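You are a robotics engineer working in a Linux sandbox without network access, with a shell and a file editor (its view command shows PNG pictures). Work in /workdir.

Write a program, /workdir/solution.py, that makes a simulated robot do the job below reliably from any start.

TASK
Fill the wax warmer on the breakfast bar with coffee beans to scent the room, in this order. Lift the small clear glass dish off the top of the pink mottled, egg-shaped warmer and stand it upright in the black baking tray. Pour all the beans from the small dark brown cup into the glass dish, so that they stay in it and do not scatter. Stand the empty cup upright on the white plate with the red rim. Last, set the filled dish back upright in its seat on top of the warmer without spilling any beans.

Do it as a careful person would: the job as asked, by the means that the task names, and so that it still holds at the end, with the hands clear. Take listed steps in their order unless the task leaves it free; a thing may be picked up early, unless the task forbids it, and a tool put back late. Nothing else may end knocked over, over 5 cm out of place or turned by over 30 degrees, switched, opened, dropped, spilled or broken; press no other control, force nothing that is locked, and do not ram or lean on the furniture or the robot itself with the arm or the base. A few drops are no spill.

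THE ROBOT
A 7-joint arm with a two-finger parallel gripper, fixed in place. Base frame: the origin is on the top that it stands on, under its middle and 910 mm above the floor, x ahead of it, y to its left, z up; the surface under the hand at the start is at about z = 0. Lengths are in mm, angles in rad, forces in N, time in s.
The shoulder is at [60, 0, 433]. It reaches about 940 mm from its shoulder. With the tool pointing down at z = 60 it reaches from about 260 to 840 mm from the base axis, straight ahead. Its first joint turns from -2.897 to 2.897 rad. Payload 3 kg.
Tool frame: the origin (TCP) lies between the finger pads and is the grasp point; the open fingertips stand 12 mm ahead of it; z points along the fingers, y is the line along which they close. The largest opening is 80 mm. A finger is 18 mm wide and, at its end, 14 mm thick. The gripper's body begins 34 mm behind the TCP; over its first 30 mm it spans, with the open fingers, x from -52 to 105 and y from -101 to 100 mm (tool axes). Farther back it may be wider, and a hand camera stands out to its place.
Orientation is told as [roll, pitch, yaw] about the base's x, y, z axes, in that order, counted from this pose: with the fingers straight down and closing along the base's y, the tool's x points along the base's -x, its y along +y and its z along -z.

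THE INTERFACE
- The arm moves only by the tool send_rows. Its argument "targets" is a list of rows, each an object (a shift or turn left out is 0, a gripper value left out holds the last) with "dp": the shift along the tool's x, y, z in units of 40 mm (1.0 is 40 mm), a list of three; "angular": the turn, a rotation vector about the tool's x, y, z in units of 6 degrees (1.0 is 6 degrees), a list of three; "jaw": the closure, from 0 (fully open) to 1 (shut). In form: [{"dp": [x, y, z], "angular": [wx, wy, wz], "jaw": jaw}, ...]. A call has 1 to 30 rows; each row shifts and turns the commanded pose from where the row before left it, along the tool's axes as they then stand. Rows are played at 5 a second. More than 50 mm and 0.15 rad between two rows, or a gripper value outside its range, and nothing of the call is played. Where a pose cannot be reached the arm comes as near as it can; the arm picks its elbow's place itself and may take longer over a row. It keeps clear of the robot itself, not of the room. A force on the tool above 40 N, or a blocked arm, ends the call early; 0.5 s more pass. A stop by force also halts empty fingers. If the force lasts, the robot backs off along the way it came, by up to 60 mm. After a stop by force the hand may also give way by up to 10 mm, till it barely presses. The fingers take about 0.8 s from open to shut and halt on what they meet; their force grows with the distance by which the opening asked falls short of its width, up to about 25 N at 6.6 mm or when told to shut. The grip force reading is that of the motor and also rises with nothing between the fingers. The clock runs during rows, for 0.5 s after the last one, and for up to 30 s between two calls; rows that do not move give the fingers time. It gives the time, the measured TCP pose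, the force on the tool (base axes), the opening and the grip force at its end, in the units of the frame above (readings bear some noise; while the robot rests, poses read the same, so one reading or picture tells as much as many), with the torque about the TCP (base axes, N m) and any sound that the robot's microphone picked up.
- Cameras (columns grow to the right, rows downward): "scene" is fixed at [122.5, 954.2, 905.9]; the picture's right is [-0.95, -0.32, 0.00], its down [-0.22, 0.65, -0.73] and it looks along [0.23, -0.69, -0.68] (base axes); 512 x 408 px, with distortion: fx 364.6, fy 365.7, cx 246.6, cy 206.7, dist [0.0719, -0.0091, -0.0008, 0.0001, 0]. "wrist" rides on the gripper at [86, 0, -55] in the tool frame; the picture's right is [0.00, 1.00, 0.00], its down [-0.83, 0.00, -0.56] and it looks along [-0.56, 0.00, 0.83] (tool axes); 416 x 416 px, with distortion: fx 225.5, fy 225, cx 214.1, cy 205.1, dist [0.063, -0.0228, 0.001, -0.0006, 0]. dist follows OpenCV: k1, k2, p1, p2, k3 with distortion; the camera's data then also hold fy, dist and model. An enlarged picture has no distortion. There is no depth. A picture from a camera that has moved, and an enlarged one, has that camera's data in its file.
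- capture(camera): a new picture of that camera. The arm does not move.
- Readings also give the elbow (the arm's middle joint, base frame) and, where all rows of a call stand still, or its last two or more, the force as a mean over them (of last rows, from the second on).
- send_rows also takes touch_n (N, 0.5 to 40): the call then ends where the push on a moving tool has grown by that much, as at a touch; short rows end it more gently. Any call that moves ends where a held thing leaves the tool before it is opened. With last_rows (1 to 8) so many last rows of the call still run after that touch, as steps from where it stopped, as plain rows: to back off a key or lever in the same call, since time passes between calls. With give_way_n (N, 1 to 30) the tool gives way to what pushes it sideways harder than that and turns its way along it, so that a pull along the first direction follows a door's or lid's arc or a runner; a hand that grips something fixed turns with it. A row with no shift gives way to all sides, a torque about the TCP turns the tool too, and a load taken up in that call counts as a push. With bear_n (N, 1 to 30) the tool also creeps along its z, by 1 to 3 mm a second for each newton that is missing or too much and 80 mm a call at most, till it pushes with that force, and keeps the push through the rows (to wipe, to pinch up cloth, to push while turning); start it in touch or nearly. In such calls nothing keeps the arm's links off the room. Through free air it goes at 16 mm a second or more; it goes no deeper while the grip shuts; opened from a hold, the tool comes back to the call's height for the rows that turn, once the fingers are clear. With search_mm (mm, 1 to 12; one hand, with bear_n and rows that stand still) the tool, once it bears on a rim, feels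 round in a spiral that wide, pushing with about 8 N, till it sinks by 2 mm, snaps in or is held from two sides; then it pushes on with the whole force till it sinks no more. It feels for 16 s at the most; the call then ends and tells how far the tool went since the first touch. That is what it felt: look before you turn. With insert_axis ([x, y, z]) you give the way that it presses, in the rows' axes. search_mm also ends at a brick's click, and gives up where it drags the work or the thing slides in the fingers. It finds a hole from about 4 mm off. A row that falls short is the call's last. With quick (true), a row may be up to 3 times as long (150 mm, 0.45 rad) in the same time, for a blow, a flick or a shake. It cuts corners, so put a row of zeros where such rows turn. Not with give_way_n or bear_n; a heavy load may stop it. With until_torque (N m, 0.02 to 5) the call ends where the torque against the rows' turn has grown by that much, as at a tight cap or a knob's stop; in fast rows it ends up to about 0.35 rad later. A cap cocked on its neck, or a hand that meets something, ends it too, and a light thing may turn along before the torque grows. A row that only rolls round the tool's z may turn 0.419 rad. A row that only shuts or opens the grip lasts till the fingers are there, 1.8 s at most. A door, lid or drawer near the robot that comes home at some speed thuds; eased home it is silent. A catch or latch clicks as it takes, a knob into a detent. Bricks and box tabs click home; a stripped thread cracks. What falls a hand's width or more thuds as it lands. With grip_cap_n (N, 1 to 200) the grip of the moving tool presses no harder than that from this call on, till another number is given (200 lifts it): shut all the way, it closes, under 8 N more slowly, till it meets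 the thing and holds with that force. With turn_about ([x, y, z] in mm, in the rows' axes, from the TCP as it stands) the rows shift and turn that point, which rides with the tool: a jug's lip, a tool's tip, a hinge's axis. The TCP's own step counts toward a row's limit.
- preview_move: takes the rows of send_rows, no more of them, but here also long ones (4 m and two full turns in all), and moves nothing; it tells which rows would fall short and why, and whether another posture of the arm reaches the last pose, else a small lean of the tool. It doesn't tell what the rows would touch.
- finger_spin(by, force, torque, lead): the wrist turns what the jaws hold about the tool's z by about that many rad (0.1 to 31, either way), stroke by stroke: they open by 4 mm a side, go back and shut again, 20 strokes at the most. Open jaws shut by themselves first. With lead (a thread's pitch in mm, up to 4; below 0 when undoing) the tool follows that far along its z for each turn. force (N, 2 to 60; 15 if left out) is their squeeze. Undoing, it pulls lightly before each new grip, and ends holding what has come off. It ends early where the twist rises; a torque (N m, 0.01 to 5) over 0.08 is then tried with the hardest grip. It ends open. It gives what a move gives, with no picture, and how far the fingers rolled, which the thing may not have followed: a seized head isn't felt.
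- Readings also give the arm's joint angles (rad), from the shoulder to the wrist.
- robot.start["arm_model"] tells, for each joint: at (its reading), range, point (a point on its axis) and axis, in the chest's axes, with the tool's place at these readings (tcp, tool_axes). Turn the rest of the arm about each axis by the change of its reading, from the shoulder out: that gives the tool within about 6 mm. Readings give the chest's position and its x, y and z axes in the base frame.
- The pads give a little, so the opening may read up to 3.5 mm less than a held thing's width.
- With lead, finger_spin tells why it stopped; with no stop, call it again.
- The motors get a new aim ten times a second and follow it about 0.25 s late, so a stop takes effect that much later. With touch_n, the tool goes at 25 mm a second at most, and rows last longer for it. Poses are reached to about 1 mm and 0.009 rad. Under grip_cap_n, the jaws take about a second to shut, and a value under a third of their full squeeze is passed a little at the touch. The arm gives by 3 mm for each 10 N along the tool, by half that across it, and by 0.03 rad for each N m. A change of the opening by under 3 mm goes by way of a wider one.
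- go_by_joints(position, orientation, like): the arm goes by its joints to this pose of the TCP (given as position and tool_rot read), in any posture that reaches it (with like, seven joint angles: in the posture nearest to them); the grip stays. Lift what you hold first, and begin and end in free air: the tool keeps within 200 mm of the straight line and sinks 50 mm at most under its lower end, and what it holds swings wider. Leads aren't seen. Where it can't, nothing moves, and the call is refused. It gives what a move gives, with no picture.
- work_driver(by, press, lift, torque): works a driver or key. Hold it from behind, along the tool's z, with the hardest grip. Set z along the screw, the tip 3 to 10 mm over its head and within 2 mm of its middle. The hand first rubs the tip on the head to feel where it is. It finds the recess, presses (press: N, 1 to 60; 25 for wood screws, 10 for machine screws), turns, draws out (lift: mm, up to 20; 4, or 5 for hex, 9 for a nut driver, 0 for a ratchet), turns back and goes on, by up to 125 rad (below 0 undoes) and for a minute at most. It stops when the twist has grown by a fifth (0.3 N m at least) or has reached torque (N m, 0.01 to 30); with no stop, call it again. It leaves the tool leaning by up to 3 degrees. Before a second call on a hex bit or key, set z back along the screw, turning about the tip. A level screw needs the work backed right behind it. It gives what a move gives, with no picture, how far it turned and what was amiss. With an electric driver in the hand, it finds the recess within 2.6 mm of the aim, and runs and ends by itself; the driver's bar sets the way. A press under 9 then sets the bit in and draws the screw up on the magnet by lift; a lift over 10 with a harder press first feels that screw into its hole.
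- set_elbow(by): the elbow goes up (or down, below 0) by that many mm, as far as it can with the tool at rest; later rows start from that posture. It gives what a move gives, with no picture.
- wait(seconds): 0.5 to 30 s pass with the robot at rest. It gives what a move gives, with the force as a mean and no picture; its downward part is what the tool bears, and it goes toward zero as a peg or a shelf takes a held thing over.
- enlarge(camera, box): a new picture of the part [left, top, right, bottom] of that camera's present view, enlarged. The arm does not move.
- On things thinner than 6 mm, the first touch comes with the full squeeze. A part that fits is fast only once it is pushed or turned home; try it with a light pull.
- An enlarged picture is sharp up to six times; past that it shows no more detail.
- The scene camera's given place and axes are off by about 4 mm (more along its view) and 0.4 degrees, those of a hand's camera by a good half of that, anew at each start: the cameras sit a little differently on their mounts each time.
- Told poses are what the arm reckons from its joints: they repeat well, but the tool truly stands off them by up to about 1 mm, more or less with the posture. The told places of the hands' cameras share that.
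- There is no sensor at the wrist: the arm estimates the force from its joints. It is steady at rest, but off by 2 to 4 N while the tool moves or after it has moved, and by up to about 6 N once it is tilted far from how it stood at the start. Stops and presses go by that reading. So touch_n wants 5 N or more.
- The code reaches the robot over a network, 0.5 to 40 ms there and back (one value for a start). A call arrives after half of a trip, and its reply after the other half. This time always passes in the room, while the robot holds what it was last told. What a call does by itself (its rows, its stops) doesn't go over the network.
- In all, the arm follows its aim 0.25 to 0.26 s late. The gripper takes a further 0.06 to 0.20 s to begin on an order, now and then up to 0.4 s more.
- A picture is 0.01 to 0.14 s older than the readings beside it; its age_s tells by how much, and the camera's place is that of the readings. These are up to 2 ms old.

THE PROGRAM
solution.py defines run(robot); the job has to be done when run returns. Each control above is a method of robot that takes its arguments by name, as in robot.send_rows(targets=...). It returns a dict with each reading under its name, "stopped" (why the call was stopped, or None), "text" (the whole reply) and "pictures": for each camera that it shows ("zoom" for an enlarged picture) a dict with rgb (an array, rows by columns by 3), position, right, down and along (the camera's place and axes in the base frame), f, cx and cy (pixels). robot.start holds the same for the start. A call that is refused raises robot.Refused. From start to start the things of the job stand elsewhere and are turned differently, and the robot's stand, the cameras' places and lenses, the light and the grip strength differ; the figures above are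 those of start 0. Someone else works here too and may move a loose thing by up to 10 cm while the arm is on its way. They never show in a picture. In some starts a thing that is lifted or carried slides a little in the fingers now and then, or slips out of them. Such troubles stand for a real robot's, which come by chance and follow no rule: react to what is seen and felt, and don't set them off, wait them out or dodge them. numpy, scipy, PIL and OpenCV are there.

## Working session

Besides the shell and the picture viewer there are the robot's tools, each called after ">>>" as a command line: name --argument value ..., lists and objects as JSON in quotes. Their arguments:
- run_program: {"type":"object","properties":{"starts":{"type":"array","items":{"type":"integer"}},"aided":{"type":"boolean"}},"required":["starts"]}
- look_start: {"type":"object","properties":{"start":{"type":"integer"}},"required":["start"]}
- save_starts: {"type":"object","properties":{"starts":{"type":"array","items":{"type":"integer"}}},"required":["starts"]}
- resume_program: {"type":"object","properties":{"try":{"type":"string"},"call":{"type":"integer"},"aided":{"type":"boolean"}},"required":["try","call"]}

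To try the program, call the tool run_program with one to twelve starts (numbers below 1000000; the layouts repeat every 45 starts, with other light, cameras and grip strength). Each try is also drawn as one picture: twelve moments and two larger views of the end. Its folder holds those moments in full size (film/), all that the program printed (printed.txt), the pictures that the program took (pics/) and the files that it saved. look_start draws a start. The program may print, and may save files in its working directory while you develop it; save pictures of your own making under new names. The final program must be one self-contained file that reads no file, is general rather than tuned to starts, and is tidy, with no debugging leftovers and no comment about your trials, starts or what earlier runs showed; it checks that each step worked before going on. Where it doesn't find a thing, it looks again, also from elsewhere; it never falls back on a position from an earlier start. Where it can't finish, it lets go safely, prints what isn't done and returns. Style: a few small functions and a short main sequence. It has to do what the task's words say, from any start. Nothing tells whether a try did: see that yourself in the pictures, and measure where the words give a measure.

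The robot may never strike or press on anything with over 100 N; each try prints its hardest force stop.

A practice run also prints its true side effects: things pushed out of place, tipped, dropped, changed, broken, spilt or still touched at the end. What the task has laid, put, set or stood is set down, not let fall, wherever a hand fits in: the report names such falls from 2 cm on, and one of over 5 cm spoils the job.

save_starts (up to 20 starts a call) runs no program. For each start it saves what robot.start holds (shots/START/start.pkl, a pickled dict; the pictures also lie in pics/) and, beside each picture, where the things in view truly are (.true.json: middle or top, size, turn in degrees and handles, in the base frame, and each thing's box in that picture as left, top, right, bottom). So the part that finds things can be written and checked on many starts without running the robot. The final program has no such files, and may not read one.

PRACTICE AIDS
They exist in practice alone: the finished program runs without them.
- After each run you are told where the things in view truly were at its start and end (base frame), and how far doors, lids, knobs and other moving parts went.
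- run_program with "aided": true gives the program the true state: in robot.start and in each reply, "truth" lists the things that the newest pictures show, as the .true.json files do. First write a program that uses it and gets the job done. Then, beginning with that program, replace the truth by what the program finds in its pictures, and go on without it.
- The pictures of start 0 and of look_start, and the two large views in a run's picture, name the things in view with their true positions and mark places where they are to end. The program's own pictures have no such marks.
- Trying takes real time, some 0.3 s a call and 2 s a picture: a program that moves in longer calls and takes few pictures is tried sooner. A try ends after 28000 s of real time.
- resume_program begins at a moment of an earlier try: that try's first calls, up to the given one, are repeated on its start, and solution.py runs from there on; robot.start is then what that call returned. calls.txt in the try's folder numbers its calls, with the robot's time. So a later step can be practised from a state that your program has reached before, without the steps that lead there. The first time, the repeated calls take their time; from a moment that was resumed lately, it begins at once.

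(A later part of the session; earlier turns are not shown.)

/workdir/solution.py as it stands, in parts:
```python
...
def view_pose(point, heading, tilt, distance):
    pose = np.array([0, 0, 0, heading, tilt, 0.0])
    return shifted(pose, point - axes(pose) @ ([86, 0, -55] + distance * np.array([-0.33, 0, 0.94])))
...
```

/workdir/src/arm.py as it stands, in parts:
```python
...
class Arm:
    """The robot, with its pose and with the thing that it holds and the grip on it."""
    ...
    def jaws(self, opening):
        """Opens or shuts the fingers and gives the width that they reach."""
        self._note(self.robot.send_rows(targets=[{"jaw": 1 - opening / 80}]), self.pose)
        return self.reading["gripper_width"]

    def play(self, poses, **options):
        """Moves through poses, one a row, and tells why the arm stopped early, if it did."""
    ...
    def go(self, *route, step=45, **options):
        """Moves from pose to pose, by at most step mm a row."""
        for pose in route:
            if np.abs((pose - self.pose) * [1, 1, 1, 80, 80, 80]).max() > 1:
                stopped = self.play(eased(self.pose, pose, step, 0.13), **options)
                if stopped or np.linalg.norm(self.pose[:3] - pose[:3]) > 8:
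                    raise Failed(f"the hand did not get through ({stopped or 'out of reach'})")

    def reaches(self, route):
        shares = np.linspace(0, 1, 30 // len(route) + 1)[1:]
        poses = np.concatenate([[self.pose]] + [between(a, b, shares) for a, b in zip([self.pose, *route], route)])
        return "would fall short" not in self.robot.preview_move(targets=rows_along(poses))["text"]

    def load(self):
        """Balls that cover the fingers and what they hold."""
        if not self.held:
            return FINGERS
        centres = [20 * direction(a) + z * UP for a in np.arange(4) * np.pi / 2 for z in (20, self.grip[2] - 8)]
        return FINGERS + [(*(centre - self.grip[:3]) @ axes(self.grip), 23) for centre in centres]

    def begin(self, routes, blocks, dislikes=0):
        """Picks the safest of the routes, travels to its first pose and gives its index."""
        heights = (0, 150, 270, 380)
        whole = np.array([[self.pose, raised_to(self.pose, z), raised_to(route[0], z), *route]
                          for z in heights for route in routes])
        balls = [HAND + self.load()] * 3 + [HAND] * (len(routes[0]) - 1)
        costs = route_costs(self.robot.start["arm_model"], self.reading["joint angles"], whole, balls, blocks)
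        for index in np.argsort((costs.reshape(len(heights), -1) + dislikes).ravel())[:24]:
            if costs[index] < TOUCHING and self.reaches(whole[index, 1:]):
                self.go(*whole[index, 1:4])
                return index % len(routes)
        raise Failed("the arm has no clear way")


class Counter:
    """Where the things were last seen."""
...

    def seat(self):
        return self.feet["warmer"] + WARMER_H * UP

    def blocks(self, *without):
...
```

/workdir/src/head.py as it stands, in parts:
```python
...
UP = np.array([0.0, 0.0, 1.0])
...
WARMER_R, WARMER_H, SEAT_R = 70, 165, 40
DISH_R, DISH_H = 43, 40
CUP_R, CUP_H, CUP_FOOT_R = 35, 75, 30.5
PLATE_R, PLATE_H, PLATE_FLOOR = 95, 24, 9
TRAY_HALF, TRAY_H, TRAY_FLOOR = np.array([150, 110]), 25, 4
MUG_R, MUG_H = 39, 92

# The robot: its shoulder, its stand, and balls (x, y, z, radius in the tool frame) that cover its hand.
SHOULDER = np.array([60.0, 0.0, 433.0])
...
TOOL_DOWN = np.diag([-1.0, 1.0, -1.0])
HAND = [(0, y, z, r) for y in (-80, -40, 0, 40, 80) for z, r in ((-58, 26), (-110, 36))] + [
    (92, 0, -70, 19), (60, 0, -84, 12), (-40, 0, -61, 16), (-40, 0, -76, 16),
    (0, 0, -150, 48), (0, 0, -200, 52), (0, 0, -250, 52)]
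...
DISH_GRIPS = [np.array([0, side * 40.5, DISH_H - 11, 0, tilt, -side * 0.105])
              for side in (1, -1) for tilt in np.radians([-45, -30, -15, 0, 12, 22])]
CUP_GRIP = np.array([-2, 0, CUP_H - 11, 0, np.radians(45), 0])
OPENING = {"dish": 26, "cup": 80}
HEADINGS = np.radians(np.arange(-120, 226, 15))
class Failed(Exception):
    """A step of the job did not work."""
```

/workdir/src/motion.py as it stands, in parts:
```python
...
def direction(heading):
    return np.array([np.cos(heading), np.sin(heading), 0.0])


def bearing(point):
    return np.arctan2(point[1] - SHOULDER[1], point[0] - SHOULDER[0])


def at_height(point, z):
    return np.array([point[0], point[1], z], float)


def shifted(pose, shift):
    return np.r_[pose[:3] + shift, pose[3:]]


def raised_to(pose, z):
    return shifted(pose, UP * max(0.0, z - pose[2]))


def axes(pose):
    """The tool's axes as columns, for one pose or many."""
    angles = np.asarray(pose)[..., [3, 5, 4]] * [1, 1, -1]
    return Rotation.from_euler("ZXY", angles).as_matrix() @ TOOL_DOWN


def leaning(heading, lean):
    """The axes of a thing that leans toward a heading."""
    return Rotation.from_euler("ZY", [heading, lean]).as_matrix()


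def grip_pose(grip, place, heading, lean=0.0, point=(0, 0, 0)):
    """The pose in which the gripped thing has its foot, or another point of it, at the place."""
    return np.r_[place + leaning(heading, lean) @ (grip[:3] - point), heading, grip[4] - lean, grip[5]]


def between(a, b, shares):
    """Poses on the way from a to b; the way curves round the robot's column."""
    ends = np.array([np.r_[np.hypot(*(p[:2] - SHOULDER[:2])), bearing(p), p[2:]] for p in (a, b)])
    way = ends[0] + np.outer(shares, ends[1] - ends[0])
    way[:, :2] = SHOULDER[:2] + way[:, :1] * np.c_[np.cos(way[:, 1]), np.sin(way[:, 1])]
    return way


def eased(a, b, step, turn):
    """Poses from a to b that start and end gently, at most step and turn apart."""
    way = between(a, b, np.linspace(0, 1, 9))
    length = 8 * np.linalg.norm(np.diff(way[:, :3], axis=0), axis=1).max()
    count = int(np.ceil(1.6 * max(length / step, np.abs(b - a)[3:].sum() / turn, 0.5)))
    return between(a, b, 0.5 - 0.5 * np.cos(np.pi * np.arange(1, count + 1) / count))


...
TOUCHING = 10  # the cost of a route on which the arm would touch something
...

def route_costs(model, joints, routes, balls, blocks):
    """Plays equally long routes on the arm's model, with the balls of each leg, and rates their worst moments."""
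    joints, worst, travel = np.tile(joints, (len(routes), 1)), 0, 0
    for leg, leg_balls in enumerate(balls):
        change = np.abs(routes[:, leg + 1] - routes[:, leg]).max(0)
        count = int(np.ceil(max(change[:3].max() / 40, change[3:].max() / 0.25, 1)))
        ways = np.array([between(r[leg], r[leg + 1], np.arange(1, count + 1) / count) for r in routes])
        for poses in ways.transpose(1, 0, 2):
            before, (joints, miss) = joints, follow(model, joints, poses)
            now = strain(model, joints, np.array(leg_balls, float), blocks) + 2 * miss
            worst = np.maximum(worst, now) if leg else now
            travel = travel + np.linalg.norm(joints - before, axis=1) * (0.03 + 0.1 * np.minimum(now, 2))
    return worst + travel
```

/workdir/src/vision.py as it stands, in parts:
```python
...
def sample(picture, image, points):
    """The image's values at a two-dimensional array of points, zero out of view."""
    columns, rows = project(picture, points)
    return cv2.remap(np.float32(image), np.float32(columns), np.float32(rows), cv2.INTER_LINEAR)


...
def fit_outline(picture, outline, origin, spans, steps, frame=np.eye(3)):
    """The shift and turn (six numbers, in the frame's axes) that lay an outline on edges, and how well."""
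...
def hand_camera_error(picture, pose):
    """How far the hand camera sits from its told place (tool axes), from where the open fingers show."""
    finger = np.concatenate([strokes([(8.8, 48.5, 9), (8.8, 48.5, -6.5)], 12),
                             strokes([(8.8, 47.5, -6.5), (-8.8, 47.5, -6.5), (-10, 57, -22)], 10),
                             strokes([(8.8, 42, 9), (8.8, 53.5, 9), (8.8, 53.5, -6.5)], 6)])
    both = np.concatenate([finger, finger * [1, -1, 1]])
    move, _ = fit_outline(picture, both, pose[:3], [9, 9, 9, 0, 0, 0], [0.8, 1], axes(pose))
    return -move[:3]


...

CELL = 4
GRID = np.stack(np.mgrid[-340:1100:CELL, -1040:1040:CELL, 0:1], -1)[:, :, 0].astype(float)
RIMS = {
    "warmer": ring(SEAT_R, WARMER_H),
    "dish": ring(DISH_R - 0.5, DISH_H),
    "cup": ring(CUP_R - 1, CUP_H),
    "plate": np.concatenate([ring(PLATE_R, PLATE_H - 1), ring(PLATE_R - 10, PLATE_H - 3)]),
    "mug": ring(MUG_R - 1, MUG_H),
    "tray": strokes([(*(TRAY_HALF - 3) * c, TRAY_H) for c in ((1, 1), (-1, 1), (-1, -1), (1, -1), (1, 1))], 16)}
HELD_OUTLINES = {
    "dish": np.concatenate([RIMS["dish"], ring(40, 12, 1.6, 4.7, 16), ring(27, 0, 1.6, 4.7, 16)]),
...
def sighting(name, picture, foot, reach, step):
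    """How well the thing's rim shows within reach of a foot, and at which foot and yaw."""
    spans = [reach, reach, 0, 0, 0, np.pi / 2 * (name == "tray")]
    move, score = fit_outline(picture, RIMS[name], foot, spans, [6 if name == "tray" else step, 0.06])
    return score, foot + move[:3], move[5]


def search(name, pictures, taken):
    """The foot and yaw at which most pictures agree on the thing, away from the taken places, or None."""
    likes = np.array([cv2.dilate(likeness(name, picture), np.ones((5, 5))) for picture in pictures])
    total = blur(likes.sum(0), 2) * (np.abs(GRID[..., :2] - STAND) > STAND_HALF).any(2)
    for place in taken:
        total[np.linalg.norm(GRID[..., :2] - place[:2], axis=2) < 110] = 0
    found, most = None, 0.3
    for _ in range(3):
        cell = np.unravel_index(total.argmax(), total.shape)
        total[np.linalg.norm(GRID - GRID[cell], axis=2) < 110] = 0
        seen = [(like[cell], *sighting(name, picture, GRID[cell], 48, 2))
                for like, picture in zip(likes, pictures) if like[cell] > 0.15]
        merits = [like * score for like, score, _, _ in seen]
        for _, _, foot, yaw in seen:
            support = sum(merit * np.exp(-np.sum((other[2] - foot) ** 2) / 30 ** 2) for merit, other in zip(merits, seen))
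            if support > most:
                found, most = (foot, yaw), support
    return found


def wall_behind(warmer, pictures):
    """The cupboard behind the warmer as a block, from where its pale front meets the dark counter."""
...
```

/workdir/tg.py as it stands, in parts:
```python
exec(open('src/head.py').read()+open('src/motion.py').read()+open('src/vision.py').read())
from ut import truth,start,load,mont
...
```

View /workdir/v/a.png

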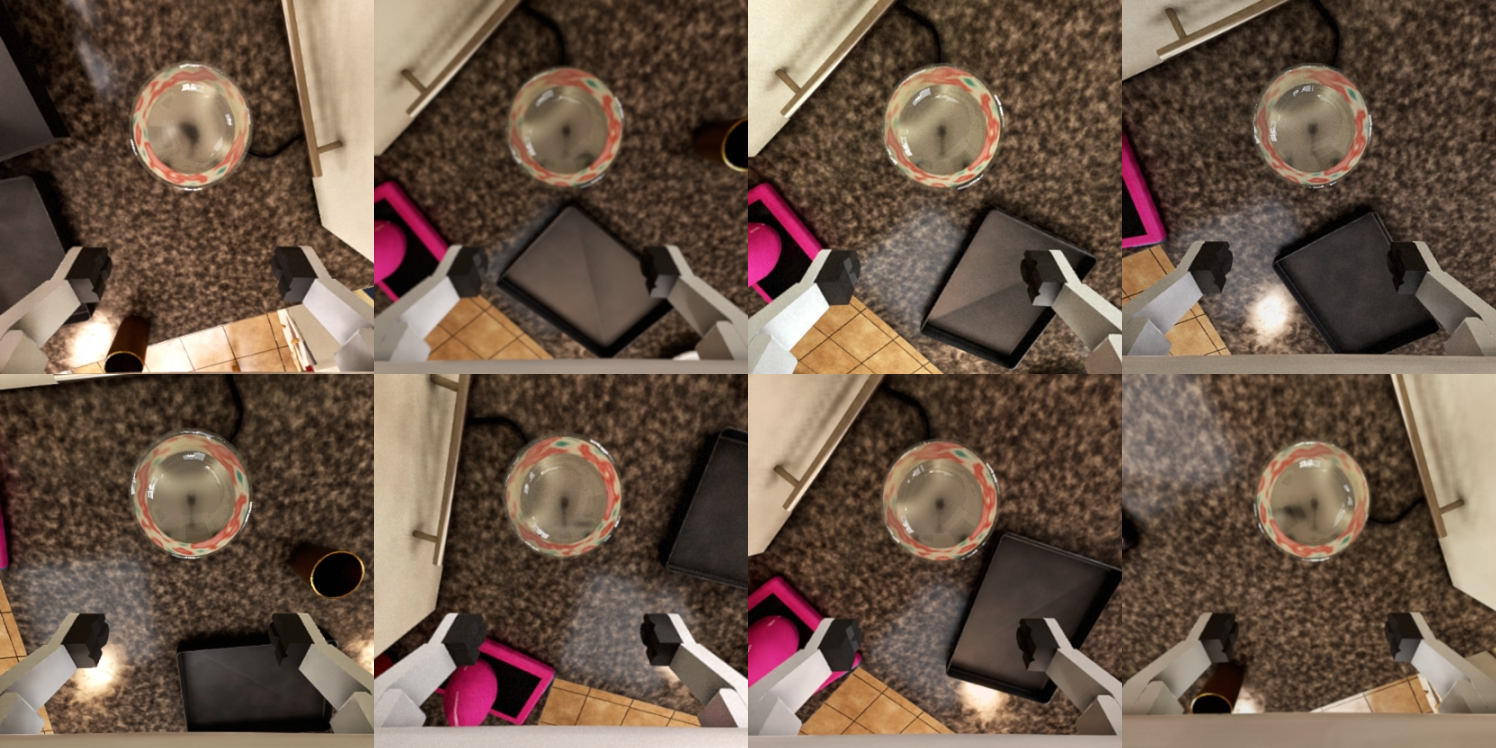

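```bash
cd /workdir; python3 - <<'E'
import re
def sub(f,a,b):
    s=open(f).read(); assert a in s,(f,a); open(f,'w').write(s.replace(a,b))
V='src/vision.py'
sub(V,'48.5','48');sub(V,'47.5','47');sub(V,'53.5','53');sub(V,'(-10, 57, -22)','(-10, 56.5, -22)')
sub(V,'HELD_OUTLINES = {','SIDES = {  # outlines as the hand sees them from close by')
sub(V,'''    found, most = None, 0.3
''','''    if name == "warmer":  # its pattern tells it apart, and its seat shows only from close by
        return (GRID.reshape(-1, 3)[total.argmax()], 0.0) if total.max() > 0.9 else None
    found, most = None, 0.3
''')
M='src/motion.py'
sub(M,'''def route_costs(model, joints, routes, balls, blocks):
    """Plays equally long routes on the arm's model, with the balls of each leg, and rates their worst moments."""''','''def route_costs(model, joints, routes, legs):
    """Rates equally long routes on the arm's model; legs gives the balls and blocks that count on each leg."""''')
sub(M,'for leg, leg_balls in enumerate(balls):','for leg, (balls, blocks) in enumerate(legs):')
sub(M,'np.array(leg_balls, float)','np.array(balls, float)')
sub(M,'''def between(a''','''def view_pose(point, angles, ahead, distance):
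    """The pose in which the hand camera sees the point at a distance, by an angle ahead of the tool's axis."""
    pose = np.r_[point, angles]
    return shifted(pose, -axes(pose) @ (HAND_CAMERA + distance * np.array([-np.sin(ahead), 0, np.cos(ahead)])))


def between(a''')
sub('src/head.py','HAND = [','HAND_CAMERA = np.array([86, 0, -55])\nHAND = [')
A='src/arm.py'
sub(A,'''    def begin(self, routes, blocks, dislikes=0):
        """Picks the safest of the routes, travels to its first pose and gives its index."""''','''    def begin(self, routes, counter, close_to=None, dislikes=0):
        """Picks the safest of the routes, travels to its first pose and gives its index."""''')
sub(A,'''        balls = [HAND + self.load()] * 3 + [HAND] * (len(routes[0]) - 1)
''','''        legs = ([(HAND + self.load(), counter.blocks(self.held))] * 3
                + [(HAND, counter.blocks(self.held, close_to))] * (len(routes[0]) - 1))
''')
sub(A,'whole, balls, blocks)','whole, legs)')
sub(A,'''    def reaches(self''','''    def check_grip(self, picture):
        """Measures how the held thing now sits in the fingers."""
        frame = leaning(self.pose[3], self.grip[4] - self.pose[4])
        move, score = fit_outline(picture, SIDES[self.held] - self.grip[:3], self.pose[:3],
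                                  [12, 0, 15, 0, 0.3, 0], [1.5, 0.03], frame)
        if score > CLEARLY:
            self.grip = shifted(self.grip, -leaning(0, -move[4]) @ move[:3]) + [0, 0, 0, 0, move[4], 0]

    def reaches(self''')
sub(A,'''    def seat(self):
        return self.feet["warmer"] + WARMER_H * UP
''','''    def place_on(self, support):
        return at_height(self.feet[support], FLOORS[support])

    def stands_on(self, foot, support, margin=0):
        offset = (foot - self.feet[support]) @ leaning(self.yaws[support], 0)
        if support == "tray":
            return (np.abs(offset[:2]) < TRAY_HALF - margin).all()
        return np.hypot(*offset[:2]) < {"warmer": SEAT_R, "plate": PLATE_R}[support] - margin

    def update(self, name, picture, reach=130):
        """Looks for a thing's rim near its last place; tells how far it has moved, or None if it does not show."""
        last = self.feet[name]
        step = np.linalg.norm(picture["position"] - last - RIMS[name][0, 0, 2] * UP) / picture["f"] * 2.5
        near, far = (sighting(name, picture, last, span, step) for span in (12, reach))
        score, foot, yaw = far if far[0] > max(near[0], CLEARLY) + 0.08 else near
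        if score < CLEARLY:
            return None
        self.feet[name], self.yaws[name] = foot, yaw
        return np.linalg.norm(foot - last)
''')
sub('src/head.py','MUG_R, MUG_H = 39, 92\n','MUG_R, MUG_H = 39, 92\nFLOORS = {"tray": TRAY_FLOOR, "plate": PLATE_FLOOR, "warmer": WARMER_H}\n')
sub(V,'CELL = 4\n','CLEARLY = 0.25  # the least score of an outline that is really there\nCELL = 4\n')
E
cat > src/job.py <<'E'

# ---------------------------------------------------------------- looking

VIEW_DISTANCE = {"warmer": 175, "dish": 120, "cup": 170, "plate": 300, "tray": 330}


def survey(arm, counter, names=("warmer", "plate", "tray", "cup", "mug")):
    """Searches the whole counter for things, with the fixed camera and from high above."""
    pictures, missing = [], list(names)
    for bearings, height in (((-1.1, 0, 1.1), 500), ((1.7, 0.55, -0.55, -1.7), 420)):
        pictures.append(arm.picture("scene"))
        for angle in bearings:
            arm.begin([[np.r_[at_height(SHOULDER + out * direction(angle), height), angle, -0.15, 0]]
                       for out in (350, 300)], counter)
            pictures.append(arm.picture())
        pictures.append(arm.picture("scene"))
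        for name in list(missing):
            taken = [foot for other, foot in counter.feet.items() if other != name] if name == "mug" else []
            if found := search(name, pictures, taken):
                counter.feet[name], counter.yaws[name] = found
                missing.remove(name)
        if set(missing) <= {"mug"}:
            counter.wall = wall_behind(counter.feet["warmer"], pictures)
            return
    raise Failed(f"not found: {', '.join(missing)}")


def look_down_on(arm, counter, name, farther=1):
    """Brings the hand camera over a thing's last place and tells how far it has moved, or None."""
    rim = counter.feet[name] + RIMS[name][0, 0, 2] * UP
    angles = [(bearing(rim) + heading, tilt, 0) for heading in HEADINGS for tilt in (-0.75, -0.38, 0, 0.3)]
    arm.begin([[view_pose(rim, a, 0.38, farther * VIEW_DISTANCE[name])] for a in angles], counter,
              dislikes=[2 * abs(a[1] + 0.38) for a in angles])
    return counter.update(name, arm.picture(), 130 * farther)


def locate(arm, counter, name):
    """Finds a thing exactly; where it is not at its last place, looks from higher up and then everywhere."""
    for _ in range(4):
        moved = look_down_on(arm, counter, name)
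        if moved is not None and moved < 20:
            return
        if moved is None and look_down_on(arm, counter, name, farther=2) is None:
            survey(arm, counter, ["tray" if name == "dish" else name])
            if name == "dish":
                counter.feet["dish"] = counter.place_on("tray")
    raise Failed(f"the {name} is not to be seen standing upright")


def find_things(arm, counter):
    survey(arm, counter)
    counter.feet["dish"], counter.yaws["dish"] = counter.place_on("warmer"), 0.0
    locate(arm, counter, "warmer")
    counter.feet["dish"] = counter.place_on("warmer")


def seen_ahead(arm, counter, name):
    """Whether the thing stands just ahead of the open fingers; its place is then corrected."""
    frame = leaning(arm.pose[3], 0)
    move, score = fit_outline(arm.picture(), SIDES[name], counter.feet[name], [16, 16, 0, 0, 0, 0], [1, 1], frame)
    if score < CLEARLY or np.abs(move).max() > 12:
        return False
    counter.feet[name] = counter.feet[name] + frame @ move[:3]
    return True


# ---------------------------------------------------------------- handling

def backed_off(name, pose):
    """The pose from which the fingers close in on a thing, and to which they leave it."""
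    return shifted(pose, 55 * UP - 55 * direction(pose[3]) * (name == "cup"))


def let_go(arm, name):
    arm.held = None
    arm.jaws(OPENING[name])
    arm.go(backed_off(name, arm.pose), step=15)


def reach_for(arm, counter, name, support):
    """Brings the open fingers near a thing, for a grip that also suits the support, and gives that grip."""
    grips = DISH_GRIPS if name == "dish" else [CUP_GRIP]
    choices = [(grip, heading) for grip in grips for heading in HEADINGS]
    for _ in range(3):
        locate(arm, counter, name)
        foot, goal, routes = counter.feet[name], counter.place_on(support), []
        for grip, heading in choices:
            pose = grip_pose(grip, foot, bearing(foot) + heading)
            end = grip_pose(grip, goal, bearing(goal) + heading)
            onward = [raised_to(pose, 240), raised_to(end, 240), end] if name == "dish" else []
            routes.append([backed_off(name, pose), pose, *onward])
        arm.jaws(OPENING[name])
        index = arm.begin(routes, counter, name, [abs(grip[4]) for grip, _ in choices])
        if seen_ahead(arm, counter, name):
            return choices[index][0]
    raise Failed(f"the {name} is not where it was seen")


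def pick_up(arm, counter, name, support):
    grip = reach_for(arm, counter, name, support)
    arm.go(grip_pose(grip, counter.feet[name], arm.pose[3]), step=8, touch_n=9)
    least, most = {"dish": (1.5, 11), "cup": (62, 77)}[name]
    if not least < arm.jaws(0) < most:
        let_go(arm, name)
        raise Failed(f"the fingers missed the {name}")
    arm.held, arm.grip = name, grip
    arm.go(shifted(arm.pose, 38 * UP), step=10)
    arm.check_grip(arm.picture())


def set_down(arm, counter, place):
    """Lowers the held thing onto a place below it till it is felt to stand, and lets go."""
    name, heading = arm.held, arm.pose[3]
    arm.go(grip_pose(arm.grip, place + 35 * UP, heading), step=30)
    arm.check_grip(arm.picture())
    goal = grip_pose(arm.grip, place, heading)
    arm.go(shifted(goal, 14 * UP), step=10)
    for _ in range(2):
        touched = arm.play(eased(arm.pose, shifted(goal, -8 * UP), 3, 0.1), touch_n=5.5)
        if arm.pose[2] < goal[2] + 3:
            break
    if not touched:
        arm.go(shifted(goal, 40 * UP), step=15)
        raise Failed(f"nothing bears the {name} where it is to stand")
    counter.feet[name] = place
    let_go(arm, name)


def carry_over(arm, counter, support):
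    """Brings the held thing above a support, with the support in the hand camera's view."""
    ahead = {"dish": 0.24, "cup": 0.05}[arm.held]
    for farther in (1, 1, 1.4, 1):
        place = counter.place_on(support)
        ends = [grip_pose(arm.grip, place, bearing(place) + heading) for heading in HEADINGS]
        arm.begin([[view_pose(place, end[3:], ahead, farther * VIEW_DISTANCE[support]), shifted(end, 35 * UP), end]
                   for end in ends], counter)
        picture = arm.picture()
        arm.check_grip(picture)
        moved = counter.update(support, picture)
        if moved is None:
            counter.update(support, arm.picture("scene"))
        elif moved < 20:
            return
    raise Failed(f"the {support} is not where it was seen")


def stand_on(arm, counter, name, support):
    """Stands the dish or the cup in the middle of a support and sees that it stands there."""
    if arm.held != name:
        locate(arm, counter, support)
        pick_up(arm, counter, name, support)
    carry_over(arm, counter, support)
    set_down(arm, counter, counter.place_on(support))
    locate(arm, counter, name)
    locate(arm, counter, support)
    if not counter.stands_on(counter.feet[name], support, {"tray": 55, "plate": 70, "warmer": 35}[support]):
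        raise Failed(f"the {name} does not stand well on the {support}")


# ---------------------------------------------------------------- pouring

def pouring_pose(grip, dish, heading, degrees):
    """The pose that tips the cup by so many degrees with its lip low over the near half of the dish."""
    gap = np.interp(degrees, [65, 90, 114, 126], [24, 10, 8, 16])
    lip = dish + (DISH_H + gap) * UP - 18 * direction(heading)
    return grip_pose(grip, lip, heading, np.radians(degrees), (CUP_R, 0, CUP_H))


def line_up(arm, counter):
    """Brings the cup beside the dish, tipped short of pouring, and gives a picture of the dish from there."""
    for farther in (1, 1, 2, 1, 1):
        dish, routes = counter.feet["dish"], []
        for heading in bearing(dish) + HEADINGS:
            poses = [pouring_pose(arm.grip, dish, heading, degrees) for degrees in (65, 95, 126)]
            for side in (1, -1):
                aside = 90 * direction(heading + side * np.pi / 2) + 40 * direction(heading) + 20 * UP
                routes.append([shifted(poses[0], aside + 120 * (farther - 1) * UP), *poses])
        arm.begin(routes, counter, "dish")
        picture = arm.picture()
        arm.check_grip(picture)
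        moved = counter.update("dish", picture)
        if moved is not None and moved < 8 and farther == 1:
            return picture
    raise Failed("the dish is not where it was seen")


def dish_floor(picture, dish):
    """The brightness of the dish's floor, point by point."""
    points = np.stack(np.mgrid[-20:21, -20:21, 8:9], -1)[:, :, 0]
    return sample(picture, picture["rgb"].mean(2), dish + points)


def pour(arm, counter):
    """Empties the cup into the dish and sees that the dish's floor is then dark with beans."""
    locate(arm, counter, "dish")
    pick_up(arm, counter, "cup", "plate")
    before = line_up(arm, counter)
    dish, beside = counter.feet["dish"], arm.pose

    def tip(degrees):
        if stopped := arm.play([pouring_pose(arm.grip, dish, beside[3], d) for d in degrees]):
            raise Failed(f"the cup could not be tipped ({stopped})")

    arm.go(pouring_pose(arm.grip, dish, beside[3], 65), step=25)
    tip(np.arange(65, 93, 3))
    arm.check_grip(arm.picture())
    tip(np.r_[92:100:2, 100:120, 120:127:2, [126] * 6])
    tip(np.arange(125, 64, -4))
    arm.go(beside, step=25)
    if (dish_floor(arm.picture(), dish) < 0.6 * np.median(dish_floor(before, dish))).mean() < 0.3:
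        raise Failed("no beans show in the dish")


# ---------------------------------------------------------------- the job

def put_back(arm, counter):
    """Frees the hand: what it holds is stood back where it was taken from."""
    arm.go(shifted(arm.pose, 30 * UP), step=15)
    if arm.held:
        foot = counter.feet[arm.held]
        ends = [grip_pose(arm.grip, foot, bearing(foot) + heading) for heading in HEADINGS]
        arm.begin([[shifted(end, 45 * UP), end] for end in ends], counter)
        set_down(arm, counter, foot)


def attempt(arm, counter, step, *arguments):
    """Tries a step a few times and tells whether it worked."""
    for _ in range(4):
        try:
            step(arm, counter, *arguments)
            return True
        except (Failed, arm.robot.Refused) as trouble:
            print(f"Trouble: {trouble}.")
        try:
            put_back(arm, counter)
        except (Failed, arm.robot.Refused) as trouble:
            print(f"Trouble in freeing the hand: {trouble}.")
    return False


STEPS = [("find the things", find_things),
         ("stand the dish in the tray", stand_on, "dish", "tray"),
         ("pour the beans into the dish", pour),
         ("stand the cup on the plate", stand_on, "cup", "plate"),
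         ("set the dish back on the warmer", stand_on, "dish", "warmer")]


def run(robot):
    arm, counter = Arm(robot), Counter()
    for number, (_, *step) in enumerate(STEPS):
        if not attempt(arm, counter, *step):
            print("Not done: " + "; ".join(left[0] for left in STEPS[number:]) + ".")
            return
    print("Done: the filled dish sits on the warmer and the empty cup stands on the plate.")
E
cat > src/debug.py <<'E'


# ---- practice logging
import json, time
_T={};_N=[0];_LOG=[];_out=open('dbg.txt','w')
def _p(*a): print(*a,file=_out,flush=True)
def _r(v,n=0): return np.round(np.array(v,float),n).tolist() if n else np.round(np.array(v,float)).astype(int).tolist()
class _Spy:
    def __init__(s,r): s._r=r; s.start=r.start; s.Refused=r.Refused; s._t(r.start); s.arm=None
    def _t(s,r):
        for x in r.get('truth') or []:
            k={'wax dish':'dish','baking tray':'tray','coffee bean cup':'cup','side plate':'plate','wax warmer':'warmer','spotted mug':'mug'}.get(x['name'])
            if k:
                if k in _T and np.linalg.norm(np.subtract(_T[k]['centre'],x['centre']))>2.5 and k!=s.arm.held: _p('   !! MOVED',k,_T[k]['centre'],x['centre'],'tilt',x['tilt'],'call',_N[0])
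                _T[k]=x
        if 'warmer' not in _T and 'dish' in _T: _T['warmer']=dict(_T['dish'],centre=_T['dish']['centre'][:2]+[83])
    def __getattr__(s,n):
        def f(**k):
            r=getattr(s._r,n)(**k);_N[0]+=1
            if n=='preview_move' and 'short' in r['text']: _p('   preview',r['text'][:230])
            s._t(r)
            if n=='capture': _LOG.append({'n':_N[0],'pose':s.arm.pose.tolist(),'held':s.arm.held,'grip':None if s.arm.grip is None else s.arm.grip.tolist(),'truth':dict(_T),'err':s.arm.camera_error.tolist()})
            if n=='send_rows':
                h=''
                if s.arm.held in _T:
                    R=Rotation.from_euler('xyz',r['tool_rot']).as_matrix()@TOOL_DOWN
                    h=f"inhand {_r(R.T@np.subtract(_T[s.arm.held]['centre'],r['position']))} tilt {_T[s.arm.held]['tilt']}"
                _p(_N[0],r['time_s'],_r(r['position']),_r(Rotation.from_euler('xyz',r['tool_rot']).as_euler('ZXY',degrees=True)[[0,2,1]]*[1,-1,1]),'F',_r(r['contact_force']),'w',r['gripper_width'],'q',_r(r['joint angles'],1),h,(r['stopped'] or '')[:110],[l for l in r['text'].split('\n') if 'sound' in l or 'heard' in l] or '')
            return r
        return f
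def _wrap(o,n,after):
    g=getattr(o,n) if not isinstance(o,dict) else o[n]
    def f(*a,**k):
        r=g(*a,**k);after(r,*a);return r
    o.__setitem__(n,f) if isinstance(o,dict) else setattr(o,n,f)
_S=[]
def _e(c,n): return _r(c.feet[n][:2]-_T[n]['centre'][:2],1) if n in _T and n in c.feet else _r(c.feet[n],1) if n in c.feet else None
_wrap(globals(),'fit_outline',lambda r,*a:_S.append(r))
_wrap(Counter,'update',lambda r,c,n,*a:_p('   @update',n,'pic',_N[0],'moved',None if r is None else round(r,1),'scores',_r([x[1] for x in _S[-2:]],2),'err',_e(c,n)))
_wrap(globals(),'seen_ahead',lambda r,a,c,n:_p('   @ahead',n,'pic',_N[0],r,round(_S[-1][1],2),_r(_S[-1][0][:2],1),'err',_e(c,n)))
_wrap(globals(),'survey',lambda r,a,c,*x:_p('   @survey',{n:_e(c,n) for n in c.feet}))
_wrap(globals(),'route_costs',lambda r,*a:_p('   cost',round(r.min(),2),'n',int((r<TOUCHING).sum())))
def _g(r,a,*x):
    lean=a.grip[4]-a.pose[4];c=a.pose[:3]+leaning(a.pose[3],lean)@(UP*{'dish':20,'cup':37.5}[a.held]-a.grip[:3])
    _p('   @grip',a.held,'pic',_N[0],round(_S[-1][1],2),_r(a.grip[:3],1),round(np.degrees(a.grip[4]),1),*(['err',_r(c-_T[a.held]['centre'],1),'lean',round(np.degrees(lean),1),_T[a.held]['tilt']] if a.held in _T else []))
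_wrap(Arm,'check_grip',_g)
_wrap(Arm,'__init__',lambda r,a,robot:setattr(robot,'arm',a))
_run=run
def run(robot):
    try: _run(_Spy(robot))
    finally: json.dump(_LOG,open('log.json','w'));_p('cpu',time.process_time())
E
cat > mk.sh <<'E'
cat src/head.py src/motion.py src/vision.py src/arm.py src/job.py > solution.py
[ "$1" = d ] && cat src/debug.py >> solution.py
python3 -m py_compile solution.py; wc -l solution.py; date
E
sh mk.sh d
```

```text
770 solution.py
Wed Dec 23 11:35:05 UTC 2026
```

>>> run_program --starts '[0,2,15]' --aided true

```text
start 0: the program ran to its end; ended at 256 s after 186 calls; force stops 0; side effects: none; picture: runs/008_start0/film.png
truly, at the start (base frame, mm): wax dish middle [820.0, 260.0, 185.0], turned -90.0 degrees; baking tray middle [493.0, 311.0, 13.0], turned 34.0 degrees; coffee bean cup middle [488.0, -69.0, 38.0], turned 88.0 degrees; side plate middle [135.0, 401.0, 12.0], turned 77.0 degrees
truly, at the end (base frame, mm): wax dish middle [816.0, 262.0, 185.0], turned -76.0 degrees; baking tray middle [493.0, 311.0, 13.0], turned 34.0 degrees; coffee bean cup middle [136.0, 401.0, 47.0], turned -169.0 degrees; side plate middle [135.0, 401.0, 12.0], turned 77.0 degrees; wax warmer middle [820.0, 260.0, 83.0], turned -90.0 degrees; odds and ends drawer middle [1099.0, 270.0, 64.0], slid to 0.0 (shut 0.0, open 220.0); tumbler middle [1169.0, 290.0, 216.0], turned -90.0 degrees; hard earphone case middle [880.0, 635.0, 62.0], turned -70.0 degrees; pink tablet middle [860.0, 635.0, 11.0], turned -102.0 degrees
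truly, parts that move: wax warmer button slides from 0 (shut) to 3 (open) mm: -0 at the start, -0 to -0 on the way, -0 at the end; odds and ends drawer slides from 0 (shut) to 220 (open) mm: 0 at the start, 0 to 0 on the way, 0 at the end
Trouble: the dish does not stand well on the warmer.
Trouble: the dish does not stand well on the warmer.
Done: the filled dish sits on the warmer and the empty cup stands on the plate.

start 2: the program ran to its end; ended at 281 s after 173 calls; force stops 0; side effects: none; picture: runs/008_start2/film.png
truly, at the start (base frame, mm): wax dish middle [190.0, 370.0, 185.0], turned 0.0 degrees; baking tray middle [307.0, -20.0, 13.0], turned 173.0 degrees; coffee bean cup middle [537.0, 124.0, 38.0], turned -162.0 degrees; side plate middle [197.0, -329.0, 12.0], turned -71.0 degrees; glazed cupboard door middle [178.0, 549.0, 697.0], turned to 0.0 degrees (shut 0.0, open 100.0)
truly, at the end (base frame, mm): wax dish middle [184.0, 370.0, 185.0], turned -161.0 degrees; baking tray middle [307.0, -20.0, 13.0], turned 173.0 degrees; coffee bean cup middle [200.0, -326.0, 47.0], turned 115.0 degrees; side plate middle [197.0, -329.0, 12.0], turned -71.0 degrees; wax warmer middle [190.0, 370.0, 83.0], turned 0.0 degrees; odds and ends drawer middle [180.0, 649.0, 64.0], slid to 0.0 (shut 0.0, open 220.0); tumbler middle [160.0, 719.0, 216.0], turned 0.0 degrees; tumbler middle [11.0, 676.0, 216.0], turned 19.0 degrees; wax warmer cord middle [321.0, 683.0, 7.0]
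truly, parts that move: glazed cupboard door turns from 0 (shut) to 100 (open) degrees: 0 at the start, 0 to 0 on the way, 0 at the end; wax warmer button slides from 0 (shut) to 3 (open) mm: -0 at the start, -0 to -0 on the way, -0 at the end; odds and ends drawer slides from 0 (shut) to 220 (open) mm: 0 at the start, 0 to 0 on the way, 0 at the end
Trouble: nothing bears the dish where it is to stand.
Done: the filled dish sits on the warmer and the empty cup stands on the plate.

start 15: the program ran to its end; ended at 125 s after 91 calls; force stops 0; side effects: none; picture: runs/008_start15/film.png
truly, at the start (base frame, mm): wax dish middle [750.0, 552.0, 185.0], turned -45.0 degrees; baking tray middle [493.0, 344.0, 13.0], turned 54.0 degrees; coffee bean cup middle [897.0, 210.0, 38.0], turned -172.0 degrees; side plate middle [257.0, 139.0, 12.0], turned 103.0 degrees
truly, at the end (base frame, mm): baking tray middle [493.0, 344.0, 13.0], turned 54.0 degrees; coffee bean cup middle [897.0, 210.0, 38.0], turned -172.0 degrees; side plate middle [257.0, 139.0, 12.0], turned 103.0 degrees; wax warmer middle [750.0, 552.0, 83.0], turned -45.0 degrees; spotted mug middle [557.0, -62.0, 46.0], turned -45.0 degrees
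truly, parts that move: odds and ends drawer slides from 0 (shut) to 220 (open) mm: 0 at the start, 0 to 0 on the way, 0 at the end; wax warmer button slides from 0 (shut) to 3 (open) mm: -0 at the start, -0 to -0 on the way, -0 at the end
Trouble: the arm has no clear way.
Trouble: the arm has no clear way.
Trouble: the arm has no clear way.
Trouble: the arm has no clear way.
Not done: pour the beans into the dish; stand the cup on the plate; set the dish back on the warmer.
```

```bash
cd /workdir; for s in 0 2; do echo == $s; grep -E '@|!!|preview|stopped|cpu' runs/008_start$s/dbg.txt | cut -c1-150; done; tail -12 runs/008_start15/dbg.txt | cut -c1-250
```

```text
== 0
   @survey {'warmer': [-28.0, -4.0], 'plate': [2.2, 3.8], 'tray': [-0.5, -2.5], 'cup': [2.0, 5.8], 'mug': [256.0, -11.5, 0.0]}
   @update warmer pic 16 moved 30.2 scores [0.27, 0.48] err [1.9, -0.4]
   @update warmer pic 19 moved 2.4 scores [0.45, 0.45] err [1.7, -2.8]
   @update tray pic 22 moved 1.7 scores [0.67, 0.67] err [0.2, -1.0]
   @update dish pic 26 moved 6.8 scores [0.29, 0.29] err [4.2, 3.6]
   @ahead dish pic 31 True 0.26 [-6.1, 5.0] err [3.5, -4.3]
   !! MOVED dish [820.0, 260.0, 185.0] [820.0, 257.0, 185.0] tilt 0 call 33
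   @grip dish pic 35 0.22 [0.0, 40.5, 29.0] 0.0 err [3.2, -1.9, 0.5] lean 0.1 0
   @grip dish pic 39 0.29 [-7.3, 40.5, 31.5] -0.4 err [1.8, 5.3, -2.1] lean -0.4 1
   @update tray pic 39 moved 0.8 scores [0.55, 0.55] err [1.0, -1.0]
   @grip dish pic 41 0.31 [-7.9, 40.5, 31.1] -2.1 err [1.5, 6.2, -1.5] lean -1.6 1
43 61.8 [455, 298, 34] [96, -2, -6] F [2, -1, -1] w 5.9 q [0.5, 0.8, 0.0, 2.2, -0.9, 0.1, -0.3] inhand [-3, -38, 13] tilt 1 stopped in row 10: the for
   @update dish pic 48 moved 7.4 scores [0.73, 0.73] err [-0.1, -0.3]
   @update tray pic 51 moved 0.0 scores [0.68, 0.68] err [1.0, -1.0]
   @update dish pic 54 moved 0.2 scores [0.75, 0.75] err [0.0, -0.3]
   @update cup pic 58 moved 6.1 scores [0.64, 0.64] err [0.4, -0.1]
   @ahead cup pic 62 True 0.5 [1.2, -0.9] err [1.1, 1.2]
   @grip cup pic 66 0.59 [-2.0, 0.0, 62.3] 43.9 err [-0.2, 1.5, 1.4] lean -0.9 0
   @grip cup pic 70 0.55 [-0.7, 0.0, 63.4] 44.4 err [0.0, -0.6, -0.6] lean 65.4 66
   @update dish pic 70 moved 1.0 scores [0.45, 0.45] err [0.8, -0.9]
   @grip cup pic 73 0.57 [0.2, 0.0, 63.8] 41.8 err [0.3, -0.9, -1.8] lean 89.3 92
   @grip cup pic 82 0.51 [-1.2, 0.0, 62.2] 43.1 err [-0.8, 0.3, 1.6] lean 1.5 3
   @update plate pic 82 moved 4.3 scores [0.52, 0.52] err [-0.1, 0.2]
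   @grip cup pic 84 0.61 [-1.1, 0.0, 62.2] 43.1 err [-0.7, 0.7, 1.8] lean 0.0 1
86 134.2 [136, 401, 73] [-161, 43, 0] F [0, -1, 0] w 69.6 q [0.2, 1.0, 0.8, 2.3, -0.3, 0.8, -2.2] inhand [17, 0, 20] tilt 1 stopped in row 8: the forc
   @update cup pic 91 moved 1.6 scores [0.76, 0.76] err [0.0, -1.0]
   @update plate pic 94 moved 2.1 scores [0.67, 0.67] err [1.1, -1.5]
   @update warmer pic 98 moved 0.7 scores [0.45, 0.45] err [2.4, -2.8]
   @update dish pic 102 moved 0.8 scores [0.75, 0.75] err [-0.0, -0.7]
   @ahead dish pic 106 True 0.51 [-0.4, -0.4] err [0.3, -1.1]
   !! MOVED dish [493.0, 303.0, 24.0] [490.0, 305.0, 24.0] tilt 0 call 108
   @grip dish pic 110 0.3 [-6.6, 40.5, 36.1] 9.0 err [3.9, 0.3, -7.3] lean 8.7 0
   @grip dish pic 114 0.23 [-6.6, 40.5, 36.1] 9.0 err [3.5, 1.8, -8.1] lean 0.2 8
   @update warmer pic 114 moved 3.7 scores [0.56, 0.56] err [0.8, 0.5]
   @grip dish pic 116 0.28 [-10.5, 40.5, 32.6] -0.6 err [2.7, 7.8, -2.6] lean -10.0 9
118 184.8 [781, 247, 194] [93, -1, -6] F [1, -2, 1] w 2.6 q [0.3, 0.9, 0.1, 1.3, -0.1, 0.8, -1.2] inhand [-4, -36, 12] tilt 1 stopped in row 12: the f
   @update dish pic 123 moved 8.0 scores [0.35, 0.35] err [0.5, 0.8]
   @update warmer pic 126 moved 2.4 scores [0.34, 0.34] err [0.5, -1.9]
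   @update warmer pic 130 moved 3.9 scores [0.34, 0.34] err [2.0, 1.7]
   @update dish pic 133 moved 2.1 scores [0.39, 0.39] err [-0.2, -1.1]
   @ahead dish pic 137 True 0.28 [1.9, -1.5] err [0.1, 1.3]
   @grip dish pic 141 0.23 [0.0, 40.5, 29.0] 0.0 err [1.3, 1.6, 1.1] lean 0.0 0
   @grip dish pic 144 0.26 [-1.7, 40.5, 32.0] 0.4 err [-0.7, 2.3, -1.3] lean 0.2 1
   @update warmer pic 144 moved 2.1 scores [0.53, 0.53] err [0.1, 0.8]
   @grip dish pic 146 0.28 [-4.3, 40.5, 32.4] -0.6 err [-2.7, 3.9, -2.0] lean -1.2 0
148 217.2 [798, 228, 196] [139, -1, -6] F [1, 0, 0] w 5.9 q [0.1, 1.0, 0.3, 1.2, -0.2, 0.9, -2.0] inhand [1, -38, 15] tilt 1 stopped in row 11: the fo
   @update dish pic 153 moved 6.6 scores [0.35, 0.35] err [0.1, -1.4]
   @update warmer pic 156 moved 12.0 scores [0.38, 0.38] err [-4.2, -10.4]
   @update warmer pic 160 moved 10.3 scores [0.41, 0.41] err [1.0, -1.5]
   @update dish pic 163 moved 1.1 scores [0.28, 0.28] err [-1.0, -1.4]
   @ahead dish pic 167 True 0.29 [-1.9, -0.9] err [0.7, -2.5]
   !! MOVED dish [824.0, 257.0, 185.0] [821.0, 256.0, 185.0] tilt 0 call 169
   @grip dish pic 171 0.23 [0.0, 40.5, 29.0] 0.0 err [3.6, -2.4, 1.2] lean -0.2 0
   @grip dish pic 174 0.23 [0.0, 40.5, 29.0] 0.0 err [4.4, -1.6, 0.4] lean 0.2 0
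   @update warmer pic 174 moved 2.4 scores [0.55, 0.55] err [0.1, 0.6]
   @grip dish pic 176 0.23 [0.0, 40.5, 29.0] 0.0 err [3.5, -1.5, 0.1] lean 0.0 0
178 248.5 [794, 230, 195] [139, 0, -6] F [0, -2, 1] w 5.6 q [0.1, 1.0, 0.3, 1.3, -0.2, 0.9, -2.0] inhand [-4, -38, 14] tilt 0 stopped in row 10: the f
   @update dish pic 183 moved 4.2 scores [0.35, 0.35] err [-0.2, -1.2]
   @update warmer pic 186 moved 0.7 scores [0.4, 0.4] err [0.8, 0.6]
cpu 38.398005386
== 2
   @survey {'warmer': [22.0, -38.0], 'plate': [2.0, -1.8], 'tray': [0.0, 0.0], 'cup': [4.5, -2.0], 'mug': [470.5, -200.0, 0.0]}
   @update warmer pic 17 moved 43.2 scores [0.13, 0.45] err [0.9, -0.3]
   @update warmer pic 20 moved 0.3 scores [0.5, 0.5] err [0.7, -0.5]
   @update tray pic 24 moved 0.0 scores [0.68, 0.68] err [0.0, 0.0]
   @update dish pic 29 moved 0.8 scores [0.47, 0.47] err [1.3, -0.1]
   @ahead dish pic 33 True 0.31 [0.2, 1.1] err [1.1, 1.1]
   !! MOVED dish [190.0, 370.0, 185.0] [190.0, 367.0, 185.0] tilt 0 call 35
   @grip dish pic 37 0.22 [0.0, -40.5, 29.0] -45.0 err [1.2, 4.0, -0.8] lean 0.0 1
   @grip dish pic 40 0.18 [0.0, -40.5, 29.0] -45.0 err [-1.1, 3.8, -0.9] lean 0.1 1
   @update tray pic 40 moved 3.8 scores [0.69, 0.51] err [2.2, 3.0]
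   @grip dish pic 42 0.24 [0.0, -40.5, 29.0] -45.0 err [-1.3, 4.1, -1.1] lean -0.4 1
44 68.5 [343, -40, 32] [56, -45, 6] F [2, 0, -1] w 2.5 q [0.3, 0.7, -0.1, 2.5, -0.7, 0.7, -0.2] inhand [-6, 37, 11] tilt 1 stopped in row 9: the force
   @update dish pic 49 moved 4.7 scores [0.74, 0.74] err [1.7, -0.0]
   @update tray pic 53 moved 3.8 scores [0.69, 0.69] err [0.0, 0.0]
   @update dish pic 57 moved 0.2 scores [0.76, 0.76] err [1.8, 0.1]
   @update cup pic 62 moved 3.5 scores [0.67, 0.67] err [1.3, -0.6]
   @ahead cup pic 67 True 0.47 [11.1, 0.9] err [-5.0, 8.6]
   @grip cup pic 71 0.39 [5.1, 0.0, 62.6] 44.6 err [-1.4, 2.1, 1.8] lean -0.8 0
   @grip cup pic 75 0.42 [6.6, 0.0, 62.6] 43.7 err [-0.9, 1.6, -1.2] lean 64.6 66
   @update dish pic 75 moved 1.3 scores [0.48, 0.48] err [2.3, 1.4]
   @grip cup pic 78 0.43 [7.0, 0.0, 62.6] 43.1 err [-0.8, 1.3, -2.2] lean 91.6 94
   @grip cup pic 88 0.42 [7.5, 0.0, 61.3] 41.8 err [0.8, 1.6, 2.5] lean -1.3 2
   @update plate pic 88 moved 6.8 scores [0.3, 0.3] err [4.4, 4.6]
   @grip cup pic 90 0.43 [6.0, 0.0, 62.3] 44.4 err [2.1, 1.4, 1.4] lean 2.5 3
92 154.4 [206, -321, 73] [38, 44, 0] F [0, 2, 0] w 67.9 q [0.7, -0.9, -2.3, 2.5, -0.3, 0.5, -2.1] inhand [24, 0, 13] tilt 1 stopped in row 8: the forc
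   @update cup pic 99 moved 2.5 scores [0.76, 0.76] err [1.4, -0.9]
   @update plate pic 102 moved 7.2 scores [0.66, 0.66] err [0.7, -1.5]
   @update warmer pic 107 moved 0.9 scores [0.5, 0.5] err [-0.0, -1.0]
   @update dish pic 110 moved 1.9 scores [0.76, 0.76] err [1.5, -0.4]
   @ahead dish pic 114 True 0.48 [-1.1, -1.2] err [-0.2, -0.3]
   !! MOVED dish [310.0, -21.0, 24.0] [306.0, -22.0, 24.0] tilt 0 call 116
   @grip dish pic 118 0.28 [4.4, -40.5, 39.9] -36.4 err [-0.9, 5.4, -9.6] lean 8.5 0
   @grip dish pic 123 0.2 [4.4, -40.5, 39.9] -36.4 err [-4.6, 3.4, -9.6] lean 0.4 8
   @update warmer pic 123 moved 1.0 scores [0.52, 0.52] err [0.2, -0.1]
   @grip dish pic 125 0.2 [4.4, -40.5, 39.9] -36.4 err [-4.2, 2.9, -9.7] lean -0.1 8
   @grip dish pic 134 0.27 [2.1, -40.5, 34.3] -49.7 err [-1.3, 2.7, -4.3] lean -13.3 8
136 228.1 [344, -43, 36] [55, -50, 6] F [3, 0, -4] w 6.5 q [-0.1, 0.7, 0.2, 2.4, -0.9, 1.0, -0.1] inhand [-8, 36, 10] tilt 5 stopped in row 11: the fo
   !! MOVED dish [312.0, -24.0, 27.0] [311.0, -24.0, 24.0] tilt 0 call 137
   @update warmer pic 141 moved 1.0 scores [0.47, 0.47] err [-0.0, -1.0]
   @update dish pic 145 moved 4.4 scores [0.74, 0.74] err [1.4, -0.8]
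   @ahead dish pic 149 True 0.47 [-1.5, -1.4] err [-0.6, -0.6]
   !! MOVED dish [311.0, -24.0, 24.0] [305.0, -23.0, 24.0] tilt 0 call 151
   @grip dish pic 153 0.25 [10.1, -40.5, 42.2] -60.5 err [2.5, -0.1, 1.9] lean -15.0 1
   @grip dish pic 158 0.2 [10.1, -40.5, 42.2] -60.5 err [3.4, 1.8, 3.5] lean 0.3 13
   @update warmer pic 158 moved 1.7 scores [0.61, 0.61] err [-0.0, 0.7]
   @grip dish pic 160 0.19 [10.1, -40.5, 42.2] -60.5 err [3.6, 1.5, 2.8] lean -0.3 12
162 268.4 [197, 329, 214] [-4, -61, 6] F [2, 1, -1] w 2.2 q [-0.2, 0.5, 0.9, 2.5, 0.5, 1.1, 0.5] inhand [-18, 36, 24] tilt 13 stopped in row 7: the fo
163 269.7 [197, 329, 214] [-4, -60, 6] F [2, -1, 0] w 2.2 q [-0.2, 0.5, 0.9, 2.5, 0.5, 1.1, 0.5] inhand [-18, 36, 25] tilt 13 stopped in row 4: the fo
   !! MOVED dish [187.0, 369.0, 190.0] [184.0, 370.0, 185.0] tilt 0 call 164
   @update dish pic 170 moved 5.1 scores [0.52, 0.52] err [1.0, -0.5]
   @update warmer pic 173 moved 1.2 scores [0.35, 0.35] err [-0.0, -0.5]
cpu 35.254945052
82 112.5 [838, 227, 193] [165, -22, 0] F [-1, -2, -1] w 79.7 q [0.1, 1.0, 0.3, 1.2, -0.7, 0.7, -2.2]   
   cost 0.03 n 350
84 117.2 [449, 391, 80] [129, -22, 0] F [1, -1, 0] w 79.7 q [0.8, 0.7, 0.1, 2.0, -0.8, 0.6, -0.7]   
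85 117.9 [448, 391, 81] [129, -21, 0] F [0, -3, 1] w 79.7 q [0.8, 0.7, 0.1, 2.0, -0.8, 0.6, -0.7]   
   @update dish pic 86 moved 0.0 scores [0.76, 0.76] err [-2.8, 0.9]
   cost 0.04 n 72
88 123.0 [838, 226, 162] [164, -22, 0] F [-1, 0, -1] w 79.7 q [0.2, 1.1, 0.2, 1.2, -0.7, 0.7, -2.1]   
   @update cup pic 89 moved 0.3 scores [0.64, 0.64] err [-1.8, 0.8]
90 123.9 [838, 227, 162] [164, -22, 0] F [-1, 0, -1] w 79.7 q [0.2, 1.1, 0.2, 1.2, -0.7, 0.7, -2.1]   
   cost 37.24 n 0
91 125.4 [838, 227, 193] [164, -22, 0] F [1, -1, -2] w 79.7 q [0.1, 1.0, 0.2, 1.2, -0.7, 0.7, -2.2]   
cpu 25.692505495
```

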